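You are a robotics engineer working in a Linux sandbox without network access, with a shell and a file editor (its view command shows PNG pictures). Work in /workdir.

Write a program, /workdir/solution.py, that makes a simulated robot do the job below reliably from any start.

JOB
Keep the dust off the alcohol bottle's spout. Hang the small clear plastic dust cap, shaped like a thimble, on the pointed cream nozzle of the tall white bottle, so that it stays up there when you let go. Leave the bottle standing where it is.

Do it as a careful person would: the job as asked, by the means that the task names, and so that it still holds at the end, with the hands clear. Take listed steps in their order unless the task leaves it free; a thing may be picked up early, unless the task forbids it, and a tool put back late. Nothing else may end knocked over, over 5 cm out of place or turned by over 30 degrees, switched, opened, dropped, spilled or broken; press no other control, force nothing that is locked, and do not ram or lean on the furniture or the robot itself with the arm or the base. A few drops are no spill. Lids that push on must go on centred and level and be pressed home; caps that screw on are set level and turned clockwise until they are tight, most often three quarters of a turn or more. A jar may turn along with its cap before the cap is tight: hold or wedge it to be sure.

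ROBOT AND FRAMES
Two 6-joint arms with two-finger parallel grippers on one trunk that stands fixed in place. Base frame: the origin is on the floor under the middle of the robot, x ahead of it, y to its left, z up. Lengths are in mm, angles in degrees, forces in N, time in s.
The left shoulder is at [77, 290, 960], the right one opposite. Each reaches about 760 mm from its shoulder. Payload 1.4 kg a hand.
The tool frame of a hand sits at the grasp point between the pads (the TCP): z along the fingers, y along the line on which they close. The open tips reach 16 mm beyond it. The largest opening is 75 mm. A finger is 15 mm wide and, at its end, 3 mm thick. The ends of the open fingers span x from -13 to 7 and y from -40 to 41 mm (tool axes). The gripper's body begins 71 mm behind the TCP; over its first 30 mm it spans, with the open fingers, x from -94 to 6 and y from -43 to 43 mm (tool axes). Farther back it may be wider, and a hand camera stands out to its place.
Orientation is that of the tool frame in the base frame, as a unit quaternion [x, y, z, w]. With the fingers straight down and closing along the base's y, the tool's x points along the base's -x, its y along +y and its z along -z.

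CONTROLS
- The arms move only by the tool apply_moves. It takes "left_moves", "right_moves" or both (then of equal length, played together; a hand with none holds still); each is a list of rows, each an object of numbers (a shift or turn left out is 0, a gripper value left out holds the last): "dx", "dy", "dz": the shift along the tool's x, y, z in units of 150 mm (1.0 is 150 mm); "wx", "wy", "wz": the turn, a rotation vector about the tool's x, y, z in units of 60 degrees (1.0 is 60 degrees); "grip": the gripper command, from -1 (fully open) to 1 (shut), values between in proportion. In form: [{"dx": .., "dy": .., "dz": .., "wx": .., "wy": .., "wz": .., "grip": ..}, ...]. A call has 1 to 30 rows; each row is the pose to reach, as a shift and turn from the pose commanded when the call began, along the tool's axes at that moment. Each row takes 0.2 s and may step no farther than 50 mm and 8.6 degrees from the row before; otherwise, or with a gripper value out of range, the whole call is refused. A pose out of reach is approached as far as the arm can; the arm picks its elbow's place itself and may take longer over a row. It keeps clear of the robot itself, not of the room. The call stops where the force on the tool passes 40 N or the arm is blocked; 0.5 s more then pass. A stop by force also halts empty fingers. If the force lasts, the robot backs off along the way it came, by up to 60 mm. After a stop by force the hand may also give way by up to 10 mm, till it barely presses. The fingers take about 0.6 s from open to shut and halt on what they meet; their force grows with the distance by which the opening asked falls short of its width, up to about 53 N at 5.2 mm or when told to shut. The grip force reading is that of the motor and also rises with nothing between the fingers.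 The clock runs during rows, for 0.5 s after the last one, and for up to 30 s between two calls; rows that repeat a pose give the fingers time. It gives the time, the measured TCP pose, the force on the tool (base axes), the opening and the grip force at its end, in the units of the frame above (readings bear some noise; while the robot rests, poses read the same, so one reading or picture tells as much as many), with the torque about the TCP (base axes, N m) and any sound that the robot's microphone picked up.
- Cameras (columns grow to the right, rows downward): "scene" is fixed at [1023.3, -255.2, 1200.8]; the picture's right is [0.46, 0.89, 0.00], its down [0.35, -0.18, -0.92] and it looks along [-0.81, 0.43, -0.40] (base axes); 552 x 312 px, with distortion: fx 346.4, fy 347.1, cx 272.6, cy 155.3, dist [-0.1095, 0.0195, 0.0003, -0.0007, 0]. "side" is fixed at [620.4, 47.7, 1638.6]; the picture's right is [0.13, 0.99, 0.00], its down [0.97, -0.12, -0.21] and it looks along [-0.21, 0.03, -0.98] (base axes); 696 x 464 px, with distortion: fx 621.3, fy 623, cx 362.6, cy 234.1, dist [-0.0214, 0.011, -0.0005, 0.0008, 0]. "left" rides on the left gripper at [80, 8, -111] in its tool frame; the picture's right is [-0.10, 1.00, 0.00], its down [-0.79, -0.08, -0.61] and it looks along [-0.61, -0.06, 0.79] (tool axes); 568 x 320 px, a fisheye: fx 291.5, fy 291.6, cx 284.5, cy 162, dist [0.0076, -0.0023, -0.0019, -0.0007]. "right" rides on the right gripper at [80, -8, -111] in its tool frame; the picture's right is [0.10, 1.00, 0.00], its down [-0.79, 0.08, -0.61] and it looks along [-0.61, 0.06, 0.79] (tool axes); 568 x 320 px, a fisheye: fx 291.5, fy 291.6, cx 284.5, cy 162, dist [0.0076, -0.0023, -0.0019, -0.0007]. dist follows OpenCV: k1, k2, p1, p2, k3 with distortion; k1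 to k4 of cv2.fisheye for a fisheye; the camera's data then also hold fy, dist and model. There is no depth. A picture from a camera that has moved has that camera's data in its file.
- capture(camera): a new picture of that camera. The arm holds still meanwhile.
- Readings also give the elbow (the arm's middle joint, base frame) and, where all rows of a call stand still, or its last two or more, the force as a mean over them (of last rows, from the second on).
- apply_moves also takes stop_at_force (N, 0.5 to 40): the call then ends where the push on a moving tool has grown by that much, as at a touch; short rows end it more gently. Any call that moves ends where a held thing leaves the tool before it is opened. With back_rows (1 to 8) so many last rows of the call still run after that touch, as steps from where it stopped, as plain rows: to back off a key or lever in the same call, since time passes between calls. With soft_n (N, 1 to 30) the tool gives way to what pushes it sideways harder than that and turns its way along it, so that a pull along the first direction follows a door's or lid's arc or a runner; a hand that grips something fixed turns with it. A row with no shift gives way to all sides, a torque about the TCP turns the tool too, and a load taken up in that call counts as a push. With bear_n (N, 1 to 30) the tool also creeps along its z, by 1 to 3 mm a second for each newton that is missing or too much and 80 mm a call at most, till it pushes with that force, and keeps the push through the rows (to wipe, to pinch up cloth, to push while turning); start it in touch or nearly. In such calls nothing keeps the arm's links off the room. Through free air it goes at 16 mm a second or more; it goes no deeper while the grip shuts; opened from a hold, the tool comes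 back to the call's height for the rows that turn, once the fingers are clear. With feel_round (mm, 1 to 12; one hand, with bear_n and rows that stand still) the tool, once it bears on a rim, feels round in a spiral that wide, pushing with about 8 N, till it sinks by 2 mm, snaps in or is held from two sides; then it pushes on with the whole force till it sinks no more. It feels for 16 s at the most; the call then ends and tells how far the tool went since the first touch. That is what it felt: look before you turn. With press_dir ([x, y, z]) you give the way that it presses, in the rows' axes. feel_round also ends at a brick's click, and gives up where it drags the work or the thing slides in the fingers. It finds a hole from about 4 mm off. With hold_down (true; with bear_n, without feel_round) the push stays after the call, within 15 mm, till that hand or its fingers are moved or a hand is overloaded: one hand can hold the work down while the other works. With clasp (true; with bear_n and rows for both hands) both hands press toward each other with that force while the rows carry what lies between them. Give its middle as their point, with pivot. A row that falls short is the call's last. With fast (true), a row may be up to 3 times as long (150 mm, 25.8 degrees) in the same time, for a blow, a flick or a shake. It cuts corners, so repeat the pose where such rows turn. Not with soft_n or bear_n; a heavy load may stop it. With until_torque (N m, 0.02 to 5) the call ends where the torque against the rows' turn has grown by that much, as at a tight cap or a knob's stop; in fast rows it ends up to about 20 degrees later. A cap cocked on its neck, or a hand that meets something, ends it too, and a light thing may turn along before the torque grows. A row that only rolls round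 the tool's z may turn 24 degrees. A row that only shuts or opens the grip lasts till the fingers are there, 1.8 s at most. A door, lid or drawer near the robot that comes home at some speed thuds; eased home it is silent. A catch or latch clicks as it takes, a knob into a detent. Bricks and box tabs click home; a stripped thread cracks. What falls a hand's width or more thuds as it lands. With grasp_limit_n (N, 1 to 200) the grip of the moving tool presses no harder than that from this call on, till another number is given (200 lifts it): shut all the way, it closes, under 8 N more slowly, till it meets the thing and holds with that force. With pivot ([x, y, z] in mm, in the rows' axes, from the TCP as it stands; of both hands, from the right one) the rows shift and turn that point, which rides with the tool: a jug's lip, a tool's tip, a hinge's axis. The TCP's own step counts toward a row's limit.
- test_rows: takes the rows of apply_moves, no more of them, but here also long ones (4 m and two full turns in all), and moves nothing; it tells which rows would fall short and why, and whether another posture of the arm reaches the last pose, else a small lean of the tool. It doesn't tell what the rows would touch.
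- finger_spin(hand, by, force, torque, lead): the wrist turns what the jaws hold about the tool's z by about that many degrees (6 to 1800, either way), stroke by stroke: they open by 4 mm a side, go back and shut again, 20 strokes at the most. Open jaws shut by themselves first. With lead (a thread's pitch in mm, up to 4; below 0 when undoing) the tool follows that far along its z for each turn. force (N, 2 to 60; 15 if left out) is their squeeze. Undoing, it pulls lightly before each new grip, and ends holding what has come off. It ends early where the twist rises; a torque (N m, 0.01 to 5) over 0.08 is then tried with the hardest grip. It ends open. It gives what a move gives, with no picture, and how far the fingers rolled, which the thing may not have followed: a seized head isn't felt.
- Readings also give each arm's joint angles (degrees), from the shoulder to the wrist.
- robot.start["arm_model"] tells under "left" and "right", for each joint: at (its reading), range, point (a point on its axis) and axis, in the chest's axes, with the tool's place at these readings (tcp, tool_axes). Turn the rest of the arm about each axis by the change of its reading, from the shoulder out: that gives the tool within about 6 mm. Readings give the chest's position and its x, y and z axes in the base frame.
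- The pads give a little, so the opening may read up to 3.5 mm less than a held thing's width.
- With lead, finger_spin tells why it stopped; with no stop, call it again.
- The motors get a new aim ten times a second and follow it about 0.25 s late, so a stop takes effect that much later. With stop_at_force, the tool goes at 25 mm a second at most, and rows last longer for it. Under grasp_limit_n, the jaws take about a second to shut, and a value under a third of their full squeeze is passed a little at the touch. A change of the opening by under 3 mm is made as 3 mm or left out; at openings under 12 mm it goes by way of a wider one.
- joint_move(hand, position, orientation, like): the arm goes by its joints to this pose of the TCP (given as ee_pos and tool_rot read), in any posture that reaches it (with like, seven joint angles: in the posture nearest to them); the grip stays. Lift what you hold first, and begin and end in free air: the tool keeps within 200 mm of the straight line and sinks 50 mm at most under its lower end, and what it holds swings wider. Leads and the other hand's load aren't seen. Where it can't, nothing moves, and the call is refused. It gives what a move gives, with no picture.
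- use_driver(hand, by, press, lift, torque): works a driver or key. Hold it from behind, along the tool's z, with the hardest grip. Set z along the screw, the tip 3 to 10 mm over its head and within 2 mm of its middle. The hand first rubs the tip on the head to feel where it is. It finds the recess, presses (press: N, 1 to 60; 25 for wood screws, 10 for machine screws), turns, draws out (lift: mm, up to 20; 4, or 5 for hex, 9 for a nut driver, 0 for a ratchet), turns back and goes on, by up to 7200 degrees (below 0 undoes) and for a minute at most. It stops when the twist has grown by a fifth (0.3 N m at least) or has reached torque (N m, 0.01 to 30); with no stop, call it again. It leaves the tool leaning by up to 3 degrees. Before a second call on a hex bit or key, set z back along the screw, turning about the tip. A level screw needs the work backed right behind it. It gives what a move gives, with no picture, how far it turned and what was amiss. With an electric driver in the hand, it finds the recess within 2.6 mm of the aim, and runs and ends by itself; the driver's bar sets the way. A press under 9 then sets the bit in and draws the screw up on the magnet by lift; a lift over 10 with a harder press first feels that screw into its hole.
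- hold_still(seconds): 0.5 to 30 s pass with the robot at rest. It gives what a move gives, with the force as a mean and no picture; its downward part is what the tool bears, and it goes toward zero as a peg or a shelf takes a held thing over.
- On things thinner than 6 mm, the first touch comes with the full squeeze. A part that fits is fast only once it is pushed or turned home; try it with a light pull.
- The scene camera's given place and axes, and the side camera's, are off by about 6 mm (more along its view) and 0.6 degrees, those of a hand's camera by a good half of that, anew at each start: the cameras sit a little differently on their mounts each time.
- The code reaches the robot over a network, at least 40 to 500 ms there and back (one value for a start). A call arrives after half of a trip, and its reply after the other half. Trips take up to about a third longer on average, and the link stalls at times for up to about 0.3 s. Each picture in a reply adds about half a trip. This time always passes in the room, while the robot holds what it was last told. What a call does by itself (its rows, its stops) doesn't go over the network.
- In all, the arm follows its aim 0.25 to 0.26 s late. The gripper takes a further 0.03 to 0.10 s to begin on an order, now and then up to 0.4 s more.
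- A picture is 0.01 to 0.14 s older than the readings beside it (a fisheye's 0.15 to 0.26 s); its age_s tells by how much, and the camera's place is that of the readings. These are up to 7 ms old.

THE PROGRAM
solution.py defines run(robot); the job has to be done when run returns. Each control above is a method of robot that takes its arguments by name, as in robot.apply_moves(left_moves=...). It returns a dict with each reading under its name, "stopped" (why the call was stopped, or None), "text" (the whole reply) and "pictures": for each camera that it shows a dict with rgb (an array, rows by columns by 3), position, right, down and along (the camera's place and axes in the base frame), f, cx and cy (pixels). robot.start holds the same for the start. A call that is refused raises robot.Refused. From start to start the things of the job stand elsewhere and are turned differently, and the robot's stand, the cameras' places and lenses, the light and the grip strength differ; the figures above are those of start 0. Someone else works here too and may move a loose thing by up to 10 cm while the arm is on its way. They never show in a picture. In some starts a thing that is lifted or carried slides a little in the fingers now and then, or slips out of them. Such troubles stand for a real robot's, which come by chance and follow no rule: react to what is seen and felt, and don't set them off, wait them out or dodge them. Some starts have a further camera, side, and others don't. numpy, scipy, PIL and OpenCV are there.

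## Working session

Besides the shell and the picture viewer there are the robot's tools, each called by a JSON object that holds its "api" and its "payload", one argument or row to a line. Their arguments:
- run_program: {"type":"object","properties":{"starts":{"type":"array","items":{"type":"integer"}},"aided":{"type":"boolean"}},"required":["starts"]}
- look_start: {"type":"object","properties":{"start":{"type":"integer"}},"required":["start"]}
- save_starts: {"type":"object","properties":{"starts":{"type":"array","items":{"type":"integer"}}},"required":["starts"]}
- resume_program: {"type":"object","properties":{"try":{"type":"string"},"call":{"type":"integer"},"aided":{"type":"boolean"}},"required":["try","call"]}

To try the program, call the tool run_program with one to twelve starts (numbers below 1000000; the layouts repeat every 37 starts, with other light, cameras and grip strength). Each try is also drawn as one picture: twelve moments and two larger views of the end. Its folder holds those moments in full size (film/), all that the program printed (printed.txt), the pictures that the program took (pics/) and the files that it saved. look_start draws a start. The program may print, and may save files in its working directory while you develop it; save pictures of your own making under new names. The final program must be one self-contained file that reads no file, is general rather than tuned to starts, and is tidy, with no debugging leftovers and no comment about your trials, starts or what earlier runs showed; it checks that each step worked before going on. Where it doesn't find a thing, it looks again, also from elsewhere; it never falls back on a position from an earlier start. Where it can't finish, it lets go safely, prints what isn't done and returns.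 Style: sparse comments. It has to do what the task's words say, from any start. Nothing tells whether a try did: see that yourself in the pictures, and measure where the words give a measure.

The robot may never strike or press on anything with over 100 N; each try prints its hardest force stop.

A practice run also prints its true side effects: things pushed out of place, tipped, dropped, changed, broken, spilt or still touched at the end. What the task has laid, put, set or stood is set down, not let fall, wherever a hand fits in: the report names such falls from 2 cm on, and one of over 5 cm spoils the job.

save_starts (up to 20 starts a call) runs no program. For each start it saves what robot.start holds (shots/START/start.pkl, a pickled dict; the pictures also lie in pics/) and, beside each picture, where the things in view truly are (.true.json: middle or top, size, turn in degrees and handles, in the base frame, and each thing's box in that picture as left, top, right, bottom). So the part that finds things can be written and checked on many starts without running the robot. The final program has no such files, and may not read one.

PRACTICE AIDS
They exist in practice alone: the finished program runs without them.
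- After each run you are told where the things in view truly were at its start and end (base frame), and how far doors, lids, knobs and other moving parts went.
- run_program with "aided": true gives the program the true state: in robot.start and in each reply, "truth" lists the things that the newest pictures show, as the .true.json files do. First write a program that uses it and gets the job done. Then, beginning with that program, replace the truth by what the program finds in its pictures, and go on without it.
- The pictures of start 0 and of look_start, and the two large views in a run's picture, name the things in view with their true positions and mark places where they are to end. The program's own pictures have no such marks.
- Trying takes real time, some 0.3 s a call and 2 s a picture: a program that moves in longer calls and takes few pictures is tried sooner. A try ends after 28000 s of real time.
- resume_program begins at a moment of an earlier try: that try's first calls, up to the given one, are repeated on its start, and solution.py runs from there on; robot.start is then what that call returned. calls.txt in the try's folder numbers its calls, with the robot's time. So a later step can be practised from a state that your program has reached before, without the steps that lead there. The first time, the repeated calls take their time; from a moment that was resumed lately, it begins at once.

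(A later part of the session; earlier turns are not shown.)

```bash
cd /workdir; cat src/40_find.py src/50_plan.py
```

```text
# ---------------------------------------------------------------- finding

BENCH = 750.0
COLLAR = BENCH + 112
CAP_COLOUR, CAP_OPACITY = np.array([0.45, 0.59, 0.73]), 0.35
FLOOR_PLAN = np.stack(np.meshgrid(np.arange(330, 800, 5.0), np.arange(-400, 400, 5.0), BENCH, indexing="ij"), -1)[:, :, 0]


def on_bench(p):
    return (p[..., 0] > 330) & (p[..., 0] < 830) & (np.abs(p[..., 1]) < 450)


def score_of(pose):
    return pose.score


def foremost(poses, count):
    best = []
    for pose in sorted(poses, key=score_of, reverse=True):
        if len(best) < count and all(np.linalg.norm(pose.origin - b.origin) > 15 for b in best):
            best.append(pose)
    return best


def tint(view, pose):
    """From -1 to 1: how well the inside of the outline looks like its surroundings seen through the cap."""
    ray = unit(pose.origin - view.origin)
    across = unit(np.cross(pose.axis, ray))
    along = np.cross(ray, across)
    angle = np.linspace(0, 2 * np.pi, 24, endpoint=False)[:, None]
    half = abs(pose.axis @ along) * CAP_LENGTH / 2 + abs(pose.axis @ ray) * CAP_RADIUS
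    square = np.clip(1.3 * np.cos(angle), -1, 1) * across, np.clip(1.3 * np.sin(angle), -1, 1) * along
    inner, outer = (sample(view.colour, view.project(pose.origin + square[0] * (CAP_RADIUS + d) + square[1] * (half + d)))
                    for d in (-5, 4))

    def agreement(expected):
        r, g, b = np.log((inner + 0.1) / (expected + 0.1)).T
        return np.exp(-((r + g + b) / 0.45) ** 2 - ((b - r) / 0.07) ** 2 - ((g - (r + b) / 2) / 0.04) ** 2)

    return np.mean(agreement(outer + CAP_OPACITY * (CAP_COLOUR * view.white - outer)) - agreement(outer))


def caps_in(view, region=on_bench, count=6):
    placings = [(BENCH + 15, level(h)) for h in np.arange(0, 180, 15.0)] + [(BENCH + 21, -UP)]
    rough = foremost(CAP.search(view, placings, region), 60)
    caps = []
    for guess in foremost([p._replace(score=p.score + 0.5 * tint(view, p)) for p in rough], count):
        first = CAP.fit(view, guess.origin, guess.axis, [2.5, 2.5, 14], 7)
        pose = max((CAP.fit(view, first.origin, way * first.axis, [1, 1, 6], 3) for way in (1, -1)), key=score_of)
        caps.append(pose._replace(score=pose.score + 0.5 * tint(view, pose)))
    return foremost(caps, count)


def cap_near(view, place, radius):
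    """The cap in a close view: its outline must fit well, and the bench must show through it."""
    caps = caps_in(view, lambda p: np.linalg.norm(p - place, axis=-1) < radius)
    return next((cap for cap in caps if cap.score > 0.75), None)


def resting(pose, view=None):
    """The cap's pose set straight on the bench; with a view, along that camera's line of sight."""
    stands = abs(pose.axis[2]) > 0.7
    height = BENCH + (CAP_LENGTH / 2 if stands else CAP_RADIUS)
    origin = view.on_level(view.project(pose.origin), height) if view else np.r_[pose.origin[:2], height]
    return Pose(origin, unit(pose.axis * ([0, 0, 1] if stands else [1, 1, 0])), pose.score)


def bottle_in(view, least):
    """The middle of the top of the bottle's collar, if the bottle matches at least this well."""
    guesses = foremost(BOTTLE.search(view, [(COLLAR, UP)], on_bench), 4)
    pose = max((BOTTLE.fit(view, g.origin, UP, [3, 3, 20], 2) for g in guesses), key=score_of, default=None)
    if pose is None or pose.score < least:
        return None
    foot = view.on_level(view.project(pose.origin - 109 * pose.axis), COLLAR - 109)
    return np.r_[(pose.origin[:2] + foot[:2]) / 2, COLLAR]


def blueness(view, nozzle, heights, offsets):
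    across = unit(np.cross(nozzle.axis, nozzle.origin - view.origin))
    h, x = (grid.reshape(-1, 1) for grid in np.meshgrid(heights, offsets))
    colour = sample(view.colour, view.project(nozzle.origin + h * nozzle.axis + x * across)) + 0.05
    return np.log(colour[:, 2] / colour[:, 0])


def cone_tint(view, nozzle):
    """How much bluer the cone is than its collar; each wall of the cap in front of it adds about 0.11."""
    return (np.median(blueness(view, nozzle, range(12, 21), (-1, 0, 1)))
            - np.median(blueness(view, nozzle, range(-13, -7), (-4, 0, 4))))


def flank_tint(view, nozzle):
    """How much bluer the background is just beside the tip than a cap's width farther out."""
    return np.median(blueness(view, nozzle, range(18, 32), (-7, 7)) - blueness(view, nozzle, range(18, 32), (-14, 14)))


class Bench:
    """Where the bottle stands, and which parts of the bench are known to be free."""

    def __init__(self):
        self.bottle = None
        self.bare = np.zeros(FLOOR_PLAN.shape[:2], bool)
        self.mat = self.bare.copy()
        self.add(self.bare)

    def survey(self, view):
        uv, shown = view.project(FLOOR_PLAN), view.shows(FLOOR_PLAN)
        shade = np.log((sample(view.colour, uv) + 0.1) / (view.white + 0.1))
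        plain = sample(blur(view.energy, 1.0), uv) < 1.2e-3
        white = shown & plain & (shade.mean(-1) > -0.3) & (np.ptp(shade, axis=-1) < 0.1)
        labels = ndimage.label(ndimage.binary_opening(white, iterations=2))[0]
        rays = (view.origin - FLOOR_PLAN) / (view.origin[2] - BENCH)
        behind_bottle = np.min([self.bottle_gap(FLOOR_PLAN + h * rays) for h in range(0, 140, 8)], 0) < 12
        self.mat |= shown & (shade[..., 2] - shade[..., 0] > 0.4) | behind_bottle
        self.add(labels == 1 + np.argmax(np.bincount(labels.ravel(), minlength=2)[1:]))

    def add(self, bare):
        self.bare |= bare
        in_front = np.cumsum(self.bare.sum(1) > 10)[:, None] == 0
        things = ndimage.binary_opening(~(self.bare | self.mat | in_front), iterations=3)
        self.bare_width = 5 * ndimage.distance_transform_edt(ndimage.binary_closing(self.bare, iterations=3))
        self.open_width = 5 * ndimage.distance_transform_edt(~things)

    @staticmethod
    def _at(widths, points):
        cells = np.moveaxis((points - FLOOR_PLAN[0, 0])[..., :2] / 5, -1, 0)
        return ndimage.map_coordinates(widths, cells.reshape(2, -1), order=1, mode="nearest").reshape(cells.shape[1:])

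    def bare_around(self, points):
        """How far the plain white top extends round these points."""
        return self._at(self.bare_width, points)

    def open_around(self, points):
        """How far these points are from anything that stands on the bench or the mat."""
        return self._at(self.open_width, points)

    def bottle_gap(self, points):
        offset = points - self.bottle
        across = np.hypot(offset[..., 0], offset[..., 1])
        return np.minimum(np.hypot(across, np.maximum(offset[..., 2] + 30, 0)) - 20,
                          np.hypot(across, np.maximum(offset[..., 2] - 20, 0)) - 12)


# ---------------------------------------------------------------- planning

Plan = namedtuple("Plan", "merit hand p R")
NOZZLE_LENGTH, LEAD_IN = 26.0, 52.0
DROOP = 12 * UP  # the hand hangs about this much lower than it reads
GRASP = np.array([0.0, 0.0, 8.0])
CAMERA = np.array([80.0, 0.0, -111.0])
KNUCKLES = np.array([-80.0, 0.0, -62.0])
HAND_BALLS = np.array([[0, 0, 8, 18], [-44, 0, -100, 55], [-44, 0, -160, 45], [-44, 0, -220, 55],
                       [80, 0, -115, 22], [40, 0, -150, 14]]
                      + [[x, side * y, z, r] for side in (-1, 1) for x, y, z, r in
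                         ((-3, 24, 8, 8), (-14, 32, -22, 14), (-30, 36, -50, 20), (-70, 34, -66, 22))], float)
LAY, STAND, HANG = 0, 2, 4


def hand_gap(p, R, bench):
    balls = p[..., None, :] + HAND_BALLS[:, :3] @ np.swapaxes(R, -1, -2)
    return (bench.bottle_gap(balls) - HAND_BALLS[:, 3]).min(-1)


def reach(hand, p, R):
    """Below 0 where the arm cannot take a pose, 1 where it does so with room to spare."""
    return np.minimum((hand.arm.joints(p + DROOP, R)[1] - 2) / 14, 1)


def lead_in(p, R, height):
    """The place this high on the slanting way down to p."""
    return p + height * (UP - R[..., 2] * [1, 1, 0])


def ease(hand, p, R, bench):
    """Like reach, for a pose at the bench and the way down to it, with the room left for hand and camera."""
    camera = p + R @ CAMERA
    room = np.where(camera[..., 2] < BENCH + 70, (bench.open_around(camera) - 15) / 30, 1)
    for place in (p, lead_in(p, R, LEAD_IN)):
        room = np.minimum.reduce([room, reach(hand, place, R), (hand_gap(place, R, bench) - 8) / 45])
    return room


def best_plan(hand, merit, p, R):
    k = np.unravel_index(np.argmax(merit), merit.shape)
    return Plan(merit[k], hand, np.broadcast_to(p, merit.shape + (3,))[k], np.broadcast_to(R, merit.shape + (3, 3))[k])


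def worth(room, cost):
    """Merit of an option: between 0 and 1 where there is room for it, else negative."""
    return np.where(room > 0, room * np.exp(-cost), room - 10)


def grasp_place(cap, R):
    """The TCP for a grasp: a little above the cap's middle and, along the pads, toward its closed end."""
    lengthwise = np.sum(cap.axis * R[..., 1], -1, keepdims=True) * R[..., 1]
    return cap.origin + (2 + 2 * abs(cap.axis[..., 2:])) * UP - 4 * (cap.axis - lengthwise) * [1, 1, 0] - R @ GRASP


def plan_look(hand, target, bench):
    turns, tilts, distances = np.meshgrid(np.arange(-45, 46, 15), np.arange(12, 50, 6), [220, 260, 310])
    headings = heading_of(target - hand.arm.base) + turns
    R, ray = attitude(headings, tilts), attitude(headings, tilts + 20)[..., 2]
    p = target - distances[..., None] * ray - R @ CAMERA
    sight = np.min([bench.bottle_gap(target - d * ray) for d in (40, 80, 120, 160)], 0) / 25
    room = np.minimum.reduce([reach(hand, p, R), (hand_gap(p, R, bench) - 20) / 40, np.maximum(sight, 0.1)])
    return best_plan(hand, worth(room, tilts / 60 + abs(turns) / 150 + (distances - 220) / 150), p, R)


def plan_hang(hand, centre, upright, bench):
    turns, tilts = np.meshgrid(np.arange(-30, 31, 10), np.arange(38, 66, 2))
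    R = attitude(heading_of(bench.bottle - hand.arm.base) + turns, tilts)
    p = bench.bottle + (NOZZLE_LENGTH + CAP_LENGTH / 2 + 10) * UP - R @ centre
    skew = abs(tilts - upright)
    room = np.where(skew < 12, reach(hand, p, R), -1)
    return best_plan(hand, worth(room, (skew / 9) ** 2 + abs(turns) / 100 + abs(tilts - 45) / 40), p, R)


def plan_set_down(hand, hands, centre, axis, tilt, bench):
    """A free spot for the held cap, from which it is easy to pick up for the next step."""
    spots = FLOOR_PLAN[::3, ::3][bench.bare_width[::3, ::3] > 25][:, None]
    if not len(spots):
        return Plan(-np.inf, hand, None, None)
    R = attitude(np.arange(-180, 180, 7.5), tilt)
    axes = R @ axis
    stands = axes[0, 2] < -0.7
    cap = Pose(spots + (CAP_LENGTH / 2 if stands else CAP_RADIUS) * UP, -UP if stands else axes, 0)
    p = cap.origin - R @ centre
    room = np.minimum(ease(hand, p, R, bench), (bench.bare_around(spots) - 20) / 60)
    if tilt < 0:
        room = np.minimum(room, (bench.bare_around(p + R @ KNUCKLES) - 10) / 50)
    onward = -np.inf
    for other in hands:
        R_next = attitude(heading_of(spots - other.arm.base if stands else axes), 46)
        if stands:
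            then = max(plan_hang(other, GRASP, t, bench).merit for t in (45, 54))
        else:
            then = plan_set_down(other, hands, GRASP, level(0.0) @ attitude(0, 46), -38, bench).merit
        onward = np.maximum(onward, np.minimum(ease(other, grasp_place(cap, R_next), R_next, bench), 2 * then))
    cost = np.linalg.norm(p - hand.p, axis=-1) / 1500
    if stands:
        return best_plan(hand, worth(np.minimum(room, onward), cost), p, R)
    # A cap that cannot be stood up next is at least turned toward the good way: its mouth away from the robot.
    return best_plan(hand, worth(room, cost - np.log(np.maximum(onward, 0.05 * np.exp(2 * axes[:, 0] - 2)))), p, R)


def plan_put(hand, hands, centre, axis, bench):
    """What to do with the held cap: hang it, or else stand it up, or else lay it down a better way round."""
    if abs(axis[1]) > 0.7:
        return LAY, plan_set_down(hand, hands, centre, axis, 42, bench)
    upright = np.degrees(np.arctan2(axis[0], axis[2]))
    plan = plan_hang(hand, centre, upright, bench)
    if plan.merit > 0:
        return HANG, plan
    if -56 < upright < 62:
        plan = plan_set_down(hand, hands, centre, axis, np.clip(upright, -38, 52), bench)
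        if plan.merit > 0:
            return STAND, plan
    tilts = np.clip(wrap(upright + np.array([-90, 90])), -28, 48)
    tilt = tilts[np.argmin(np.abs((attitude(0, tilts) @ axis)[:, 2]))]
    return LAY, plan_set_down(hand, hands, centre, axis, tilt, bench)


def plan_pick(hand, hands, cap, bench):
    """The grasp that leaves the least to do: by the cap's sides, or by its ends if it lies crosswise."""
    if abs(cap.axis[2]) > 0.7:
        turns = np.arange(-60, 61, 10.0)
        options = [(heading_of(cap.origin - hand.arm.base) + turns, tilt, abs(turns) / 100) for tilt in (45, 49, 53, 38)]
    else:
        options = [(np.array([heading_of(cap.axis) + way]), tilt, way % 180 / 200)
                   for way in (0, 180, 90, 270) for tilt in (46, 42, 38, 25, 10)]
    plans = []
    for headings, tilt, cost in options:
        R = attitude(headings, tilt)
        p = grasp_place(cap, R)
        plan = best_plan(hand, worth(ease(hand, p, R, bench), cost + abs(tilt - 45) / 40), p, R)
        if plan.merit > 0:
            step, put = plan_put(hand, hands, (cap.origin - plan.p) @ plan.R, cap.axis @ plan.R, bench)
            plan = plan._replace(merit=step + np.sqrt(plan.merit * put.merit) if put.merit > 0 else -1)
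        plans.append(plan)
    return max(plans, key=lambda plan: plan.merit)
```

```bash
cd /workdir; cat src/60_job.py
```

```text
# ---------------------------------------------------------------- the job

class Job:
    def __init__(self, robot):
        self.robot = robot
        self.hands = [Hand(robot, side) for side in ("right", "left")]
        self.hand = self.hands[0]
        self.cameras = [name for name in ("side", "scene") if name in robot.start["pictures"]]
        self.bench = Bench()
        self.cap = None  # the cap's pose on the bench
        self.held = None  # the cap's pose in the tool frame
        self.way_back = None  # the plan that returns the held cap to where it was taken
        self.bare_cone = None  # the tint of the uncovered nozzle; set while the cap may be on it
        self.rejected = []
        self.misses = 0

    def view(self, camera=None):
        camera = camera or self.hand.side
        return View(self.robot.capture(camera=camera)["pictures"][camera])

    # ---- getting about

    def route(self, hand, goal):
        """Straight on where the way is short and clear of bottle and bench, else over the top."""
        def lowest(p, R):
            return (p[2] + HAND_BALLS[:, :3] @ R[2] - HAND_BALLS[:, 3]).min()

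        def gap(p, R):
            return np.inf if self.bench.bottle is None else hand_gap(p - DROOP, R, self.bench)

        up, over = hand.raised(*hand.aim, COLLAR + 90), hand.raised(*goal, COLLAR + 90)
        room = min(45, gap(*hand.aim) - 3, gap(*goal) - 3)
        floor = min(BENCH + 70, lowest(*hand.aim) - 5, lowest(*goal) - 5)
        near = np.linalg.norm((goal[0] - hand.aim[0])[:2]) < 130
        for stops in [[], [over], [up]] * int(near) + [[up, over]]:
            stops = [hand.aim, *stops, goal]
            path = [pose for a, b in zip(stops, stops[1:]) for pose in hand.arc(a, b)]
            if all(gap(*pose) >= room and lowest(*pose) >= floor for pose in path):
                break
        return path

    def park(self, hand):
        outward = np.sign(hand.arm.base[1]) * 15.0
        p = hand.arm.base + 250 * level(outward) + (BENCH + 280) * UP
        if np.linalg.norm(hand.aim[0] - p) > 20:
            hand.play(self.route(hand, (p, attitude(outward, 10))))

    def travel(self, hand, p, R):
        for other in self.hands:
            if other is not hand:
                self.park(other)
        self.hand = hand
        hand.play(self.route(hand, (p + hand.sag, R)), None if self.held else OPENING)

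    def approach(self, hand, p, R):
        self.travel(hand, p, R)
        if self.watch_bottle():
            raise Trouble("the bottle has been moved")

    # ---- looking for things

    def surveys(self):
        """Views of the whole bench from the hands."""
        for hand, heading in zip(self.hands * 2, (35.0, -20.0, 5.0, -45.0)):
            if hand is self.hand or not self.held:
                self.travel(hand, hand.arm.base + 300 * level(heading) + (BENCH + 250) * UP, attitude(heading, 30))
                yield self.view()

    def watch_bottle(self):
        """Whether a fixed camera shows the bottle in a new place; an arm may well hide it from them."""
        for name in self.cameras:
            place = bottle_in(self.view(name), 0.75)
            if place is not None:
                moved = np.linalg.norm(place - self.bench.bottle) > 35
                if moved:
                    self.bench.bottle = place
                return moved
        return False

    def find_bottle(self):
        views = []
        for view in chain(map(self.view, self.cameras), self.surveys()):
            views.append(view)
            place = bottle_in(view, 0.75)
            if place is not None:
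                self.bench.bottle = place
                return
        places = [place for place in (bottle_in(view, 0.5) for view in views) if place is not None]
        for a, b in combinations(places, 2):
            if np.linalg.norm(a - b) < 35:
                self.bench.bottle = (a + b) / 2
                return
        raise Trouble("the bottle is not to be seen")

    def inspect(self, place):
        """Look at a place from close by; keeps the cap's pose if it is thereabouts."""
        plans = [plan_look(hand, place, self.bench) for hand in self.hands]
        again = any(np.linalg.norm(place - old) < 40 for old in self.rejected)
        plan = max(plans, key=lambda plan: plan.merit + 0.4 * ((plan.hand is self.hand) != again))
        if plan.merit > 0:
            self.travel(plan.hand, plan.p, plan.R)
            view = self.view()
            self.bench.survey(view)
            cap = cap_near(view, place, 160)
            if cap:
                self.cap, self.bare_cone = resting(cap), None
                return True
        self.rejected.append(place)
        return False

    def try_sightings(self, views, count):
        sightings = []
        for view in views:
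            self.bench.survey(view)
            sightings += [resting(pose, view) for pose in caps_in(view)]
        sightings = [pose._replace(score=pose.score - 0.25 * sum(
            np.linalg.norm(pose.origin - old) < 40 for old in self.rejected)) for pose in sightings]
        for _ in range(count):
            best = max(sightings, key=score_of, default=None)
            if best is None or best.score < 0.6:
                break
            if self.inspect(best.origin):
                return True
            sightings = [pose for pose in sightings if np.linalg.norm(pose.origin - best.origin) > 50]
        return False

    def find_cap(self):
        for hand in self.hands:
            if hand.p[0] > 400:
                self.park(hand)
        if not (self.try_sightings(map(self.view, self.cameras), 2) or self.try_sightings(self.surveys(), 3)):
            raise Trouble("the cap is not to be seen")

    # ---- handling the cap

    def track(self, cap):
        pose = CAP.fit(self.view(), cap.origin, cap.axis, [5, 5, 1.5], 4)
        if pose.score < 0.55:
            raise Trouble("lost sight of the cap")
        return pose

    def pick(self):
        """Take the cap, unless it turns out to lie otherwise than thought."""
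        known, self.cap = self.cap, None
        self.bench.add(np.linalg.norm(FLOOR_PLAN - known.origin, axis=-1) < 42)
        plans = [plan_pick(hand, self.hands, known, self.bench) for hand in self.hands]
        merit, hand, p, R = max(plans, key=lambda plan: plan.merit + 0.1 * (plan.hand is self.hand))
        if merit < 0:
            for view in self.surveys():
                self.bench.survey(view)
            raise Trouble("the cap is out of reach")
        self.approach(hand, lead_in(p, R, LEAD_IN), R)
        cap = cap_near(self.view(), known.origin, 110)
        if not cap:
            raise Trouble("the cap is not where it was")
        if cap.axis @ known.axis < 0.94 or np.linalg.norm(resting(cap).origin - known.origin) > 30:
            self.cap = resting(cap)
            return
        for height in (22, 0, 0):
            aligned = turn(np.clip(np.degrees(np.cross(known.axis, cap.axis)), -12, 12) * 0.8) @ R
            if hand.arm.joints(grasp_place(cap, aligned), aligned)[1] < 4:
                aligned = R
            hand.settle(lead_in(grasp_place(cap, aligned), aligned, height), aligned)
            cap = self.track(cap)
            miss = np.linalg.norm(grasp_place(cap, hand.R) - hand.p)
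            if miss < 3.5:
                break
        if miss > 9:
            raise Trouble("the fingers do not get round the cap")
        axis = cap.axis @ hand.R
        axis = unit(axis * ([0, 1, 0] if abs(axis[1]) > 0.7 else [1, 0, 1]))
        self.held = Pose((cap.origin - hand.p) @ hand.R * [1, 0, 1], axis, 0)
        self.way_back = Plan(0, hand, hand.p, hand.R)
        hand.grip(0, 6, grasp_limit_n=12)
        self.check_grip()
        hand.move(lead_in(hand.p, hand.R, LEAD_IN))
        self.check_grip()

    def holds(self):
        width = CAP_LENGTH if self.held and abs(self.held.axis[1]) > 0.7 else 2 * CAP_RADIUS
        return abs(self.hand.width + 1 - width) < 5

    def check_grip(self):
        if not self.holds():
            raise Trouble("the cap is not in the hand")

    def see_held(self, view):
        """Follow the held cap as it slides; its distance and tilt show badly, so they change only on strong evidence."""
        self.check_grip()
        hand = self.hand
        origin, axis = hand.p + hand.R @ self.held.origin, hand.R @ self.held.axis
        fits = [(CAP.fit(view, origin, axis, shift, lean), doubt) for shift, lean, doubt in
                (([2, 1, 0.01], 0.01, 0), ([1.5, 6, 0.01], 0.01, 0.06), ([1.5, 7, 2], 12, 0.27))]
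        pose = max(fits, key=lambda fit: fit[0].score - fit[1])[0]
        if pose.score > 0.5:
            self.held = Pose((pose.origin - hand.p) @ hand.R, pose.axis @ hand.R, pose.score)

    def let_go(self, away):
        hand = self.hand
        hand.play([(hand.p + hand.sag, hand.aim[1])] * 2)
        self.held = None
        hand.grip(OPENING)
        hand.move(hand.p + away, step=12)

    def set_down(self, plan):
        """Lower the cap until the bench stops the hand, and leave it there."""
        hand = self.hand
        self.approach(hand, plan.p + 65 * UP, plan.R)
        hand.settle(plan.p + 30 * UP, plan.R)
        self.check_grip()
        hand.move(plan.p + 4 * UP, step=4)
        for depth in (4, 12, 20):
            before = hand.p[2]
            hand.move(plan.p - depth * UP, step=4)
            if before - hand.p[2] < 3:
                break
        self.cap = resting(Pose(hand.p + hand.R @ self.held.origin, hand.R @ self.held.axis, 0))
        self.let_go(45 * UP - 25 * hand.R[:, 2])

    def face_nozzle(self, hand, R, mouth):
        """Stand off the nozzle, where the held cap does not hide it, and find it in the hand's camera."""
        back = unit(-R[:, 2] * [1, 1, 0])
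        for aside in (26, -26):
            self.approach(hand, self.bench.bottle + 70 * back + 66 * UP + aside * R[:, 1] - R @ mouth, R)
            view = self.view()
            pose = max((NOZZLE.fit(view, self.bench.bottle + DROOP, UP, shift, 4)
                        for shift in ([9, 9, 14], [22, 12, 30])), key=score_of)
            if pose.score > 0.63:
                self.bench.bottle = np.r_[pose.origin[:2], COLLAR]
                return view, pose
        self.find_bottle()
        raise Trouble("the nozzle is not where it was")

    def hang(self, R):
        hand = self.hand
        back = unit(-R[:, 2] * [1, 1, 0])

        def mouth():
            return self.held.origin + CAP_LENGTH / 2 * self.held.axis

        def measure():
            """The nozzle, its tint, and the offset of the cap's mouth from its axis and above the collar."""
            view = self.view()
            self.see_held(view)
            pose = NOZZLE.fit(view, nozzle.origin, nozzle.axis, [4, 4, 5], 4)
            if pose.score < 0.58:
                raise Trouble("lost sight of the nozzle")
            if (R @ self.held.axis)[2] > -0.92:
                raise Trouble("the cap has turned in the fingers")
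            offset = hand.p + hand.R @ mouth() - pose.origin
            return pose, cone_tint(view, pose), offset - (offset @ up) * up, offset @ up

        view, nozzle = self.face_nozzle(hand, R, mouth())
        self.see_held(view)
        up = unit(UP + nozzle.axis)
        bias = back * (0, 5, -5)[self.misses]
        hand.settle(nozzle.origin + (NOZZLE_LENGTH + 16) * up + 20 * back - R @ mouth(), R)
        nozzle, self.bare_cone, aside, height = measure()
        for _ in range(4):
            hand.settle(nozzle.origin + (NOZZLE_LENGTH + 9) * up + bias - R @ mouth(), R)
            nozzle, shade, aside, height = measure()
            if np.linalg.norm(aside - bias) < 2.8:
                break
        else:
            raise Trouble("the cap does not come to rest over the nozzle")
        for _ in range(5):
            before = height
            hand.move(hand.aim[0] - hand.sag - np.clip(height + 1, 8, 21) * up, step=3)
            nozzle, shade, aside, height = measure()
            if height < 5 or before - height < 3 or np.linalg.norm(aside - bias) > 8:
                break
        # A nozzle inside the cap is seen through one wall; one before it through none, one behind it through two.
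        if height > 11 or np.linalg.norm(aside - bias) > 8 or not 0.055 < shade - self.bare_cone < 0.175:
            self.misses += 1
            raise Trouble("the cap did not go onto the nozzle")
        self.let_go(45 * back + 14 * UP)

    def is_hung(self):
        plan = max((plan_hang(hand, GRASP, 45, self.bench) for hand in self.hands),
                   key=lambda plan: plan.merit + (plan.hand is self.hand))
        view, nozzle = self.face_nozzle(plan.hand, plan.R, GRASP - 22 * (UP @ plan.R))
        return cone_tint(view, nozzle) - self.bare_cone + max(flank_tint(view, nozzle), 0) > 0.07

    def put(self):
        self.see_held(self.view())
        step, plan = plan_put(self.hand, self.hands, self.held.origin, self.held.axis, self.bench)
        if plan.merit < 0 or self.misses > 2:
            self.misses = 0
            self.set_down(self.way_back)
        elif step == HANG:
            self.hang(plan.R)
        else:
            self.set_down(plan)

    def step(self):
        """Take the job one step further; tells whether it is done."""
        if self.bench.bottle is None:
            self.find_bottle()
        elif self.held:
            self.put()
        elif self.cap:
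            self.watch_bottle()
            self.pick()
        elif self.bare_cone is not None and self.is_hung():
            return True
        else:
            self.find_cap()
        return False

    def recover(self):
        hand = self.hand
        if not self.holds():
            self.held = None
        if not self.held:
            hand.grip(OPENING)
        if hand.p[2] < COLLAR + 85:
            hand.move(hand.raised(hand.p + 50 * UP, hand.aim[1], 0)[0], step=10)

    def withdraw(self):
        if self.held:
            self.set_down(self.way_back)
        for hand in self.hands:
            self.park(hand)


def run(robot):
    job = Job(robot)
    done, setbacks = False, 0
    for _ in range(40):
        try:
            done = job.step()
        except Trouble as trouble:
            print(f"Setback: {trouble}.")
            setbacks += 1
            with suppress(Trouble):
                job.recover()
        if done or setbacks > 9:
            break
    for _ in range(3):
        try:
            job.withdraw()
            break
        except Trouble as trouble:
            print(f"Setback while withdrawing: {trouble}.")
            with suppress(Trouble):
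                job.recover()
    print("The cap hangs on the nozzle." if done else "Not done: the cap does not hang on the nozzle.")
```

```bash
cd /workdir; for s in 300 302; do echo == $s; cut -c1-230 runs/015_start$s/trace.txt; done; cat sh2.py dev.py
```

```text
== 300
    0  [0 side]   T cap ([587.0, -70.0, 761.0], 89, -90.0) bot [523.0, 31.0, 868.0]
    0  [1 scene]   T cap ([587.0, -70.0, 761.0], 89, -90.0) bot [523.0, 31.0, 868.0]
    0  bottle_in = [506.   39.3 862. ]
    0  find_cap 
    0    [2 side]   T cap ([587.0, -70.0, 761.0], 89, -90.0) bot [523.0, 31.0, 868.0]
    0    caps_in = Pose([586.7 -74.  788.4] [0.99, 0.02, 0.12] 1.38) Pose([546.2 189.  767.7] [-0.07, 0.99, 0.09] 1.07) Pose([502.  187.7 770.2] [-0.07, 0.99, 0.1] 0.75)
    0    [3 scene]   T cap ([587.0, -70.0, 761.0], 89, -90.0) bot [523.0, 31.0, 868.0]
    0    caps_in = Pose([598.4 -86.7 778.2] [1.0, -0.01, 0.02] 1.16) Pose([669.2 -60.6 771.4] [0.48, 0.84, 0.26] 0.75) Pose([568.2 298.1 758.4] [0.89, 0.46, -0.02] 0.68)
    0    inspect 
   13      [4 right] [559.9, -90.9, 859.6] 48.0 T cap ([587.0, -70.0, 761.0], 89, -90.0) bot [523.0, 31.0, 868.0]
   13        caps_in = Pose([586.3 -71.5 762.9] [1.0, 0.01, -0.0] 1.10) Pose([685.3 -56.8 790.3] [-0.38, 0.92, -0.12] 0.66) Pose([709.4  24.  757.1] [-0.49, 0.86, 0.15] 0.61)
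   13      cap_near = Pose([586.3 -71.5 762.9] [1.0, 0.01, -0.0] 1.10)
   13    inspect = True
   13  [5 side]   T cap ([587.0, -70.0, 761.0], 89, -90.0) bot [523.0, 31.0, 868.0]
   13  bottle_in = [525.1  22.  862. ]
   13  pick 
   18    [6 side]   T cap ([587.0, -70.0, 761.0], 89, -90.0) bot [523.0, 31.0, 868.0]
   18    bottle_in = [525.2  21.7 862. ]
   18    [7 right] [538.1, -74.3, 813.0] 48.0 T cap ([587.0, -70.0, 761.0], 89, -90.0) bot [523.0, 31.0, 868.0]
   18      caps_in = Pose([592.9 -68.1 756.9] [1.0, 0.0, 0.01] 0.99) Pose([621.  -58.2 774. ] [-0.15, 0.99, 0.05] 0.56) Pose([631.3 -71.9 771.5] [0.02, -1.0, 0.06] 0.54)
   18    cap_near = Pose([592.9 -68.1 756.9] [1.0, 0.0, 0.01] 0.99)
   24      [8 right] [566.9, -68.0, 786.0] 48.0 T cap ([587.0, -70.0, 761.0], 89, -90.0) bot [523.0, 31.0, 868.0]
   24    track = Pose([594.8 -70.6 757.7] [1.0, 0.01, 0.02] 0.95)
   34      [9 right] [587.2, -70.6, 767.1] 48.0 T cap ([587.0, -70.0, 761.0], 89, -90.0) bot [523.0, 31.0, 868.0]
   34    track = Pose([593.4 -69.5 758.7] [1.0, 0.01, -0.0] 0.84)
   38      [10 right] [584.4, -70.0, 766.3] 48.0 T cap ([587.0, -70.0, 761.0], 89, -90.0) bot [523.0, 31.0, 868.0]
   38    track = Pose([593.3 -71.3 756.9] [1.0, 0.01, -0.0] 0.78)
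   43  [11 side]   T cap ([553.0, -70.0, 809.0], 88, -88.0) bot [523.0, 31.0, 868.0]
   43  MAT [625.  50. 750.] 42.05348388131239 False
   43  set_down Plan(1.00 right [618.4  44.  773. ] h42 t46)
   47    [12 side]   T cap ([621.0, 51.0, 830.0], 89, -50.0) bot [523.0, 31.0, 868.0]
   47    bottle_in = [525.5  22.  862. ]
   67  [13 side]   T cap ([627.0, 52.0, 764.0], 88, -50.0) bot [523.0, 31.0, 868.0]
   67  [14 scene]   T cap ([627.0, 52.0, 764.0], 88, -50.0) bot [523.0, 31.0, 868.0]
   73  [15 right] [602.8, -54.4, 851.1] 47.4 T cap ([627.0, 52.0, 764.0], 88, -50.0) bot [523.0, 31.0, 868.0]
   84  [16 left] [602.3, 107.4, 830.7] 48.0 T cap ([627.0, 52.0, 764.0], 88, -50.0) bot [523.0, 31.0, 868.0]
   84  [17 side]   T cap ([627.0, 52.0, 764.0], 88, -50.0) bot [523.0, 31.0, 868.0]
   84  bottle_in = [525.2  22.2 862. ]
   84  pick 
   97    [18 side]   T cap ([627.0, 52.0, 764.0], 88, -50.0) bot [519.0, 32.0, 869.0]
   97    bottle_in = [523.5  22.2 862. ]
   97    [19 right] [597.5, 23.1, 833.3] 47.4 T cap ([627.0, 52.0, 764.0], 88, -50.0) bot [519.0, 32.0, 869.0]
   97      caps_in = Pose([629.   54.6 764.8] [0.76, 0.65, 0.06] 0.74) Pose([630.2 174.9 766.9] [-0.92, 0.38, -0.05] 0.73) Pose([717.3  32.1 775.5] [-0.42, 0.88, 0.22] 0.68)
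   97    TROUBLE the cap is not where it was
   97  recover 
  102  [20 side]   T cap ([627.0, 52.0, 764.0], 88, -50.0) bot [523.0, 31.0, 868.0]
  102  bottle_in = [525.  22. 862.]
  102  pick 
  105    [21 side]   T cap ([627.0, 52.0, 764.0], 88, -50.0) bot [518.0, 31.0, 869.0]
  105    bottle_in = [522.8  22.1 862. ]
  105    [22 right] [595.9, 21.7, 833.6] 47.4 T cap ([627.0, 52.0, 764.0], 88, -50.0) bot [518.0, 32.0, 869.0]
  105      caps_in = Pose([628.4  53.4 765. ] [0.76, 0.65, 0.04] 0.80) Pose([631.8 178.  765.6] [-0.92, 0.38, -0.05] 0.75) Pose([705.5  24.5 780.9] [0.38, -0.92, -0.14] 0.68)
  105    cap_near = Pose([628.4  53.4 765. ] [0.76, 0.65, 0.04] 0.80)
  117      [23 right] [624.5, 42.0, 834.5] 47.4 T cap ([627.0, 52.0, 764.0], 88, -50.0) bot [543.0, 49.0, 869.0]
  117    track = Pose([628.5  54.5 764.8] [0.75, 0.66, 0.03] 0.68)
  128      [24 right] [645.6, 58.0, 827.3] 47.4 T cap ([627.0, 52.0, 764.0], 88, -50.0) bot [565.0, 67.0, 862.0]
  128    track = Pose([629.9  54.5 765.2] [0.75, 0.66, 0.03] 0.64)
  137      [25 right] [644.9, 59.5, 825.4] 47.4 T cap ([627.0, 52.0, 764.0], 88, -50.0) bot [564.0, 68.0, 860.0]
  137    track = Pose([630.4  55.6 764.6] [0.75, 0.66, 0.02] 0.66)
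  137    TROUBLE the fingers do not get round the cap
  137  recover 
  142  [26 side]   T cap ([627.0, 52.0, 764.0], 88, -50.0) bot [515.0, 27.0, 868.0]
  142  bottle_in = [517.3  18.2 862. ]
  142  pick 
  144    [27 side]   T cap ([627.0, 52.0, 764.0], 88, -50.0) bot [513.0, 25.0, 869.0]
  144    bottle_in = [516.5  16.9 862. ]
  144    [28 right] [597.6, 24.4, 829.2] 47.4 T cap ([627.0, 52.0, 764.0], 88, -50.0) bot [513.0, 24.0, 869.0]
  144      caps_in = Pose([630.3  53.1 764. ] [0.76, 0.65, 0.04] 0.74) Pose([593.9 106.7 766.9] [-0.92, 0.39, -0.1] 0.55) Pose([745.6  83.9 765.1] [0.45, -0.89, -0.09] 0.53)
  144    TROUBLE the cap is not where it was
  144  recover 
  150  [29 side]   T cap ([627.0, 52.0, 764.0], 88, -50.0) bot [515.0, 27.0, 868.0]
  150  bottle_in = [517.3  17.8 862. ]
  150  pick 
  152    [30 side]   T cap ([627.0, 52.0, 764.0], 88, -50.0) bot [514.0, 29.0, 869.0]
  152    bottle_in = [516.8  19.  862. ]
  152    [31 right] [593.2, 19.0, 833.2] 47.4 T cap ([627.0, 52.0, 764.0], 88, -50.0) bot [514.0, 29.0, 869.0]
  152      caps_in = Pose([628.8  53.  764. ] [0.76, 0.65, 0.04] 0.76) Pose([589.9  97.8 771.4] [-0.91, 0.4, -0.1] 0.55) Pose([644.7  27.4 767.6] [0.01, -1.0, -0.01] 0.42)
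  152    cap_near = Pose([628.8  53.  764. ] [0.76, 0.65, 0.04] 0.76)
  165      [32 right] [624.4, 43.2, 832.7] 47.4 T cap ([627.0, 52.0, 764.0], 88, -50.0) bot [543.0, 52.0, 868.0]
  165    track = Pose([629.   54.4 764.9] [0.75, 0.66, 0.03] 0.71)
  175      [33 right] [644.4, 58.3, 824.9] 47.4 T cap ([627.0, 52.0, 764.0], 88, -50.0) bot [564.0, 67.0, 859.0]
  175    track = Pose([629.7  55.5 764.7] [0.75, 0.66, 0.03] 0.69)
  185      [34 right] [644.7, 58.6, 823.1] 47.4 T cap ([627.0, 52.0, 764.0], 88, -50.0) bot [565.0, 68.0, 859.0]
  185    track = Pose([629.9  55.9 764.4] [0.75, 0.66, 0.02] 0.71)
  185    TROUBLE the fingers do not get round the cap
  185  recover 
  189  [35 right] [609.5, 35.4, 850.0] 47.4 T cap ([627.0, 52.0, 764.0], 88, -50.0) bot [512.0, 26.0, 868.0]
== 302
    0  [0 side]   T cap ([587.0, -70.0, 761.0], 89, -90.0) bot [622.0, 123.0, 868.0]
    0  bottle_in = [623.8 123.3 862. ]
    0  find_cap 
    0    [1 side]   T cap ([587.0, -70.0, 761.0], 89, -90.0) bot [622.0, 123.0, 868.0]
    0    caps_in = Pose([582.1 -67.7 776.7] [0.99, 0.0, 0.14] 1.22) Pose([490.7 274.  764.7] [0.48, 0.85, 0.22] 0.73) Pose([690.7 -54.2 766.6] [-0.25, -0.97, -0.0] 0.72)
    0    [2 scene]   T cap ([587.0, -70.0, 761.0], 89, -90.0) bot [622.0, 123.0, 868.0]
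    0    caps_in = Pose([601.3 -56.7 775.1] [0.98, -0.19, -0.07] 1.11) Pose([ 667.5 -110.   760.5] [0.82, -0.51, 0.23] 0.73) Pose([ 676.2 -363.7  759.6] [-0.78, 0.62, 0.06] 0.61)
    0    inspect 
   12      [3 right] [555.1, -81.2, 845.7] 48.0 T cap ([587.0, -70.0, 761.0], 89, -90.0) bot [622.0, 123.0, 868.0]
   12        caps_in = Pose([586.  -71.6 765.4] [1.0, -0.06, 0.04] 1.09) Pose([737.  -33.9 761.1] [-0.42, 0.9, -0.12] 0.52) Pose([659.3 -57.5 767.2] [0.33, -0.94, 0.08] 0.47)
   12      cap_near = Pose([586.  -71.6 765.4] [1.0, -0.06, 0.04] 1.09)
   12    inspect = True
   12  [4 side]   T cap ([587.0, -70.0, 761.0], 89, -90.0) bot [622.0, 123.0, 868.0]
   12  bottle_in = [623.9 123.3 862. ]
   12  pick 
   18    [5 side]   T cap ([587.0, -70.0, 761.0], 89, -90.0) bot [622.0, 123.0, 868.0]
   18    bottle_in = [622.6 123.  862. ]
   18    [6 right] [538.4, -70.0, 813.8] 48.0 T cap ([587.0, -70.0, 761.0], 89, -90.0) bot [622.0, 123.0, 868.0]
   18      caps_in = Pose([588.4 -66.6 763.4] [1.0, -0.06, 0.04] 0.97) Pose([624.2 -71.7 780.1] [-0.04, -1.0, 0.05] 0.57) Pose([617.7 -74.2 766.3] [-0.87, 0.5, -0.06] 0.31)
   18    cap_near = Pose([588.4 -66.6 763.4] [1.0, -0.06, 0.04] 0.97)
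   28      [7 right] [563.2, -65.2, 791.6] 48.0 T cap ([587.0, -70.0, 761.0], 89, -90.0) bot [622.0, 123.0, 868.0]
   28    track = Pose([589.6 -65.9 761.9] [1.0, -0.05, 0.06] 0.95)
   32      [8 right] [579.8, -65.0, 769.1] 48.0 T cap ([587.0, -70.0, 761.0], 89, -90.0) bot [622.0, 123.0, 868.0]
   32    track = Pose([588.2 -66.6 761.7] [1.0, -0.05, 0.04] 0.85)
   38  [9 side]   T cap ([550.0, -67.0, 811.0], 89, -89.0) bot [622.0, 123.0, 868.0]
   38  MAT [520.  70. 750.] 37.06677208654517 False
   38  set_down Plan(1.00 right [513.6  65.1 771.4] h37 t46)
   43    [10 side]   T cap ([525.0, 66.0, 837.0], 91, -50.0) bot [622.0, 123.0, 868.0]
   43    bottle_in = [624.4 123.4 862. ]
   64  [11 side]   T cap ([527.0, 71.0, 764.0], 89, -49.0) bot [622.0, 123.0, 868.0]
   64  [12 scene]   T cap ([527.0, 71.0, 764.0], 89, -49.0) bot [622.0, 123.0, 868.0]
   71  [13 right] [495.6, 51.2, 859.3] 48.0 T cap ([527.0, 71.0, 764.0], 89, -49.0) bot [622.0, 123.0, 868.0]
   82  [14 left] [498.9, 81.7, 860.4] 48.0 T cap ([527.0, 71.0, 764.0], 89, -49.0) bot [622.0, 123.0, 868.0]
   82  [15 side]   T cap ([527.0, 71.0, 764.0], 89, -49.0) bot [622.0, 123.0, 868.0]
   82  [16 scene]   T cap ([527.0, 71.0, 764.0], 89, -49.0) bot [622.0, 123.0, 868.0]
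   82  pick 
   95    [17 side]   T cap ([527.0, 71.0, 764.0], 89, -49.0) bot [622.0, 123.0, 868.0]
   95    bottle_in = [623.9 123.3 862. ]
   95    [18 right] [492.1, 48.8, 829.3] 48.0 T cap ([527.0, 71.0, 764.0], 89, -49.0) bot [622.0, 123.0, 868.0]
   95      caps_in = Pose([530.1  78.9 765.9] [-0.78, -0.61, -0.13] 0.69) Pose([430.8 127.  759.8] [-0.96, 0.25, -0.12] 0.47) Pose([536.9 214.9 760.1] [-0.84, 0.53, -0.13] 0.46)
   95    TROUBLE the cap is not where it was
   95  recover 
  101  [19 side]   T cap ([527.0, 71.0, 764.0], 89, -49.0) bot [622.0, 123.0, 868.0]
  101  bottle_in = [623.9 123.3 862. ]
  101  pick 
  104    [20 side]   T cap ([527.0, 71.0, 764.0], 89, -49.0) bot [622.0, 123.0, 868.0]
  104    bottle_in = [623.1 123.1 862. ]
  104    [21 right] [490.5, 48.4, 828.8] 48.0 T cap ([527.0, 71.0, 764.0], 89, -49.0) bot [622.0, 123.0, 868.0]
  104      caps_in = Pose([526.8  76.3 766.6] [0.79, 0.61, 0.07] 0.68) Pose([429.3 127.4 759.1] [1.0, 0.04, -0.04] 0.39) Pose([599.6 107.  771.1] [0.55, -0.83, -0.02] 0.37)
  104    TROUBLE the cap is not where it was
  104  recover 
  110  [22 side]   T cap ([527.0, 71.0, 764.0], 89, -49.0) bot [622.0, 123.0, 868.0]
  110  bottle_in = [623.7 123.2 862. ]
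  110  pick 
  113    [23 side]   T cap ([527.0, 71.0, 764.0], 89, -49.0) bot [622.0, 123.0, 868.0]
  113    bottle_in = [624.6 123.2 862. ]
  113    [24 right] [490.8, 48.7, 829.9] 48.0 T cap ([527.0, 71.0, 764.0], 89, -49.0) bot [622.0, 123.0, 868.0]
  113      caps_in = Pose([532.3  80.2 764.1] [-0.77, -0.63, -0.13] 0.68) Pose([534.2 211.4 760.7] [-0.84, 0.53, -0.12] 0.47) Pose([503.4 186.5 771. ] [-0.93, 0.38, -0.01] 0.46)
  113    TROUBLE the cap is not where it was
  113  recover 
  119  [25 side]   T cap ([527.0, 71.0, 764.0], 89, -49.0) bot [622.0, 123.0, 868.0]
  119  bottle_in = [624.1 123.2 862. ]
  119  pick 
  122    [26 side]   T cap ([527.0, 71.0, 764.0], 89, -49.0) bot [622.0, 123.0, 868.0]
  122    bottle_in = [622.8 123.1 862. ]
  122    [27 right] [490.2, 46.6, 829.9] 48.0 T cap ([527.0, 71.0, 764.0], 89, -49.0) bot [622.0, 123.0, 868.0]
  122      caps_in = Pose([527.7  75.2 766.3] [0.79, 0.61, 0.07] 0.64) Pose([535.2 211.5 760.4] [-0.84, 0.53, -0.11] 0.47) Pose([505.  189.6 769.8] [-0.92, 0.39, 0.03] 0.45)
  122    TROUBLE the cap is not where it was
  122  recover 
  128  [28 right] [487.5, 45.4, 869.6] 48.0 T cap ([527.0, 71.0, 764.0], 89, -49.0) bot [622.0, 123.0, 868.0]
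# usage: sh2.py [full] run:idx,idx run:idx ...
from dev import *
globals().update(load_src(['00_head.py','10_arm.py','30_view.py','35_fit.py','40_find.py']))
from mont import grid
args=sys.argv[1:]; full=args[0]=='full'; args=args[full:]
ims=[]
for a in args:
    r,ix=a.split(':'); L=pickle.load(open(f'runs/{r}/log.pkl','rb'))
    for i in map(int,ix.split(',')):
        e=L[i]; v=View(e['pic']); uv=[]
        for name,fs in e['fits']:
            for f in fs[:1]: uv.append((NOZZLE if 'nozzle' in name else CAP).outline(v,f[0],f[1])[0])
        if full or not uv:
            im=cv2.resize(e['pic']['rgb'][:,:,::-1],(640,360)); k=np.array([640,360])/v.size
            for u in uv:
                for p in (u*k)[::3]: cv2.circle(im,(int(p[0]),int(p[1])),0,(0,0,255),-1)
            if v.fisheye and e['pic']['down'][2]>0: im=im[::-1,::-1].copy()
            if not full: im=cv2.resize(im,(320,320))
        else: im=overlay(e['pic'],uv,320,1.5)
        cv2.putText(im,f'{r[9:]}:{i}',(4,16),0,0.55,(0,0,255),2); ims.append(im)
cv2.imwrite('view/a.png',grid(ims,min(len(ims),3 if full else 6)))
import pickle,json,glob,sys,time,os
def load_src(files):
    g={}
    exec(''.join(open('/workdir/src/'+f).read() for f in files),g); return g
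def truth(s):
    T={}
    for c in ('scene','side','left','right'):
        for t in json.load(open(f'/workdir/shots/{s}/pics/000_{c}.true.json'))['things']: T[t['name']]=t
    return T
def start(s): return pickle.load(open(f'/workdir/shots/{s}/start.pkl','rb'))
def overlay(pic,uvs,out=240,pad=1.5,half=None):
    import cv2,numpy as np
    a=np.vstack(uvs); c=(a.min(0)+a.max(0))/2; h=half or max((a.max(0)-a.min(0)).max()/2*pad,12); k=out/(2*h)
    M=np.array([[k,0,out/2-k*c[0]],[0,k,out/2-k*c[1]]])
    im=cv2.warpAffine(np.ascontiguousarray(pic['rgb'][:,:,::-1]),M,(out,out),flags=cv2.INTER_CUBIC)
    for uv,col in zip(uvs,[(0,0,255),(0,160,0),(255,0,0)]):
        for p in uv@M[:,:2].T+M[:,2]: cv2.circle(im,(int(p[0]*16),int(p[1]*16)),14,col,-1,cv2.LINE_AA,4)
    if pic['model']=='fisheye' and pic['down'][2]>0: im=im[::-1,::-1].copy()
    return im
```

```bash
cd /workdir; export OMP_NUM_THREADS=1; python sh2.py full 015_start300:13,18,19,23,24,21; python - <<'E'
import pickle,numpy as np
from scipy.spatial.transform import Rotation as Ro
L=pickle.load(open('runs/015_start300/log.pkl','rb'))
for i in (19,23,24):
    p=L[i]['pose']; R=Ro.from_quat(p['right_tool_rot']).as_matrix(); print(p['right_ee_pos'],R.round(2).tolist(),p['right_force'],p['right_joint angles'])
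    print((np.array([*L[i]['bot']['centre'][:2],888])-p['right_ee_pos'])@R, L[i]['bot'])
E
ls runs/015_start300 runs/015_start300/film
```

```text
[597.5, 23.1, 833.3] [[-0.51, -0.66, 0.55], [-0.45, 0.75, 0.49], [-0.73, -0.0, -0.68]] [4.1, 1.8, 2.8] [29.2, 57.3, 0.0, 63.4, 13.0, 81.1, -8.6]
[ -4.23367037  58.65371831 -75.99583781] {'name': 'alcohol bottle cap', 'centre': [519.0, 32.0, 869.0], 'size': [25.0, 24.0, 40.0], 'yaw': 96.0, 'tilt': 2, 'foot_top_z': [848.0, 889.0]}
[624.5, 42.0, 834.5] [[-0.42, -0.65, 0.64], [-0.36, 0.76, 0.54], [-0.83, -0.01, -0.55]] [-0.1, -0.5, 4.1] [29.4, 60.2, 0.0, 63.7, 0.1, 81.0, -6.4]
[-13.12061432  57.82267748 -77.70384449] {'name': 'alcohol bottle cap', 'centre': [543.0, 49.0, 869.0], 'size': [25.0, 24.0, 40.0], 'yaw': 97.0, 'tilt': 14, 'foot_top_z': [845.0, 893.0]}
[645.6, 58.0, 827.3] [[-0.39, -0.65, 0.65], [-0.35, 0.76, 0.55], [-0.85, -0.01, -0.53]] [9.0, 3.7, 5.3] [29.7, 67.7, 0.0, 52.0, 2.5, 81.2, -6.4]
[-23.24490507  58.53280944 -79.34377485] {'name': 'alcohol bottle cap', 'centre': [565.0, 67.0, 862.0], 'size': [25.0, 24.0, 40.0], 'yaw': 100.0, 'tilt': 30, 'foot_top_z': [836.0, 887.0]}
runs/015_start300:
calls.txt
film
film.png
log.pkl
pics
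printed.txt
solution.py
trace.txt

runs/015_start300/film:
00_0s.png
01_13s.png
02_24s.png
03_43s.png
04_67s.png
05_73s.png
06_91s.png
07_102s.png
08_124s.png
09_148s.png
10_168s.png
11_189s.png
```

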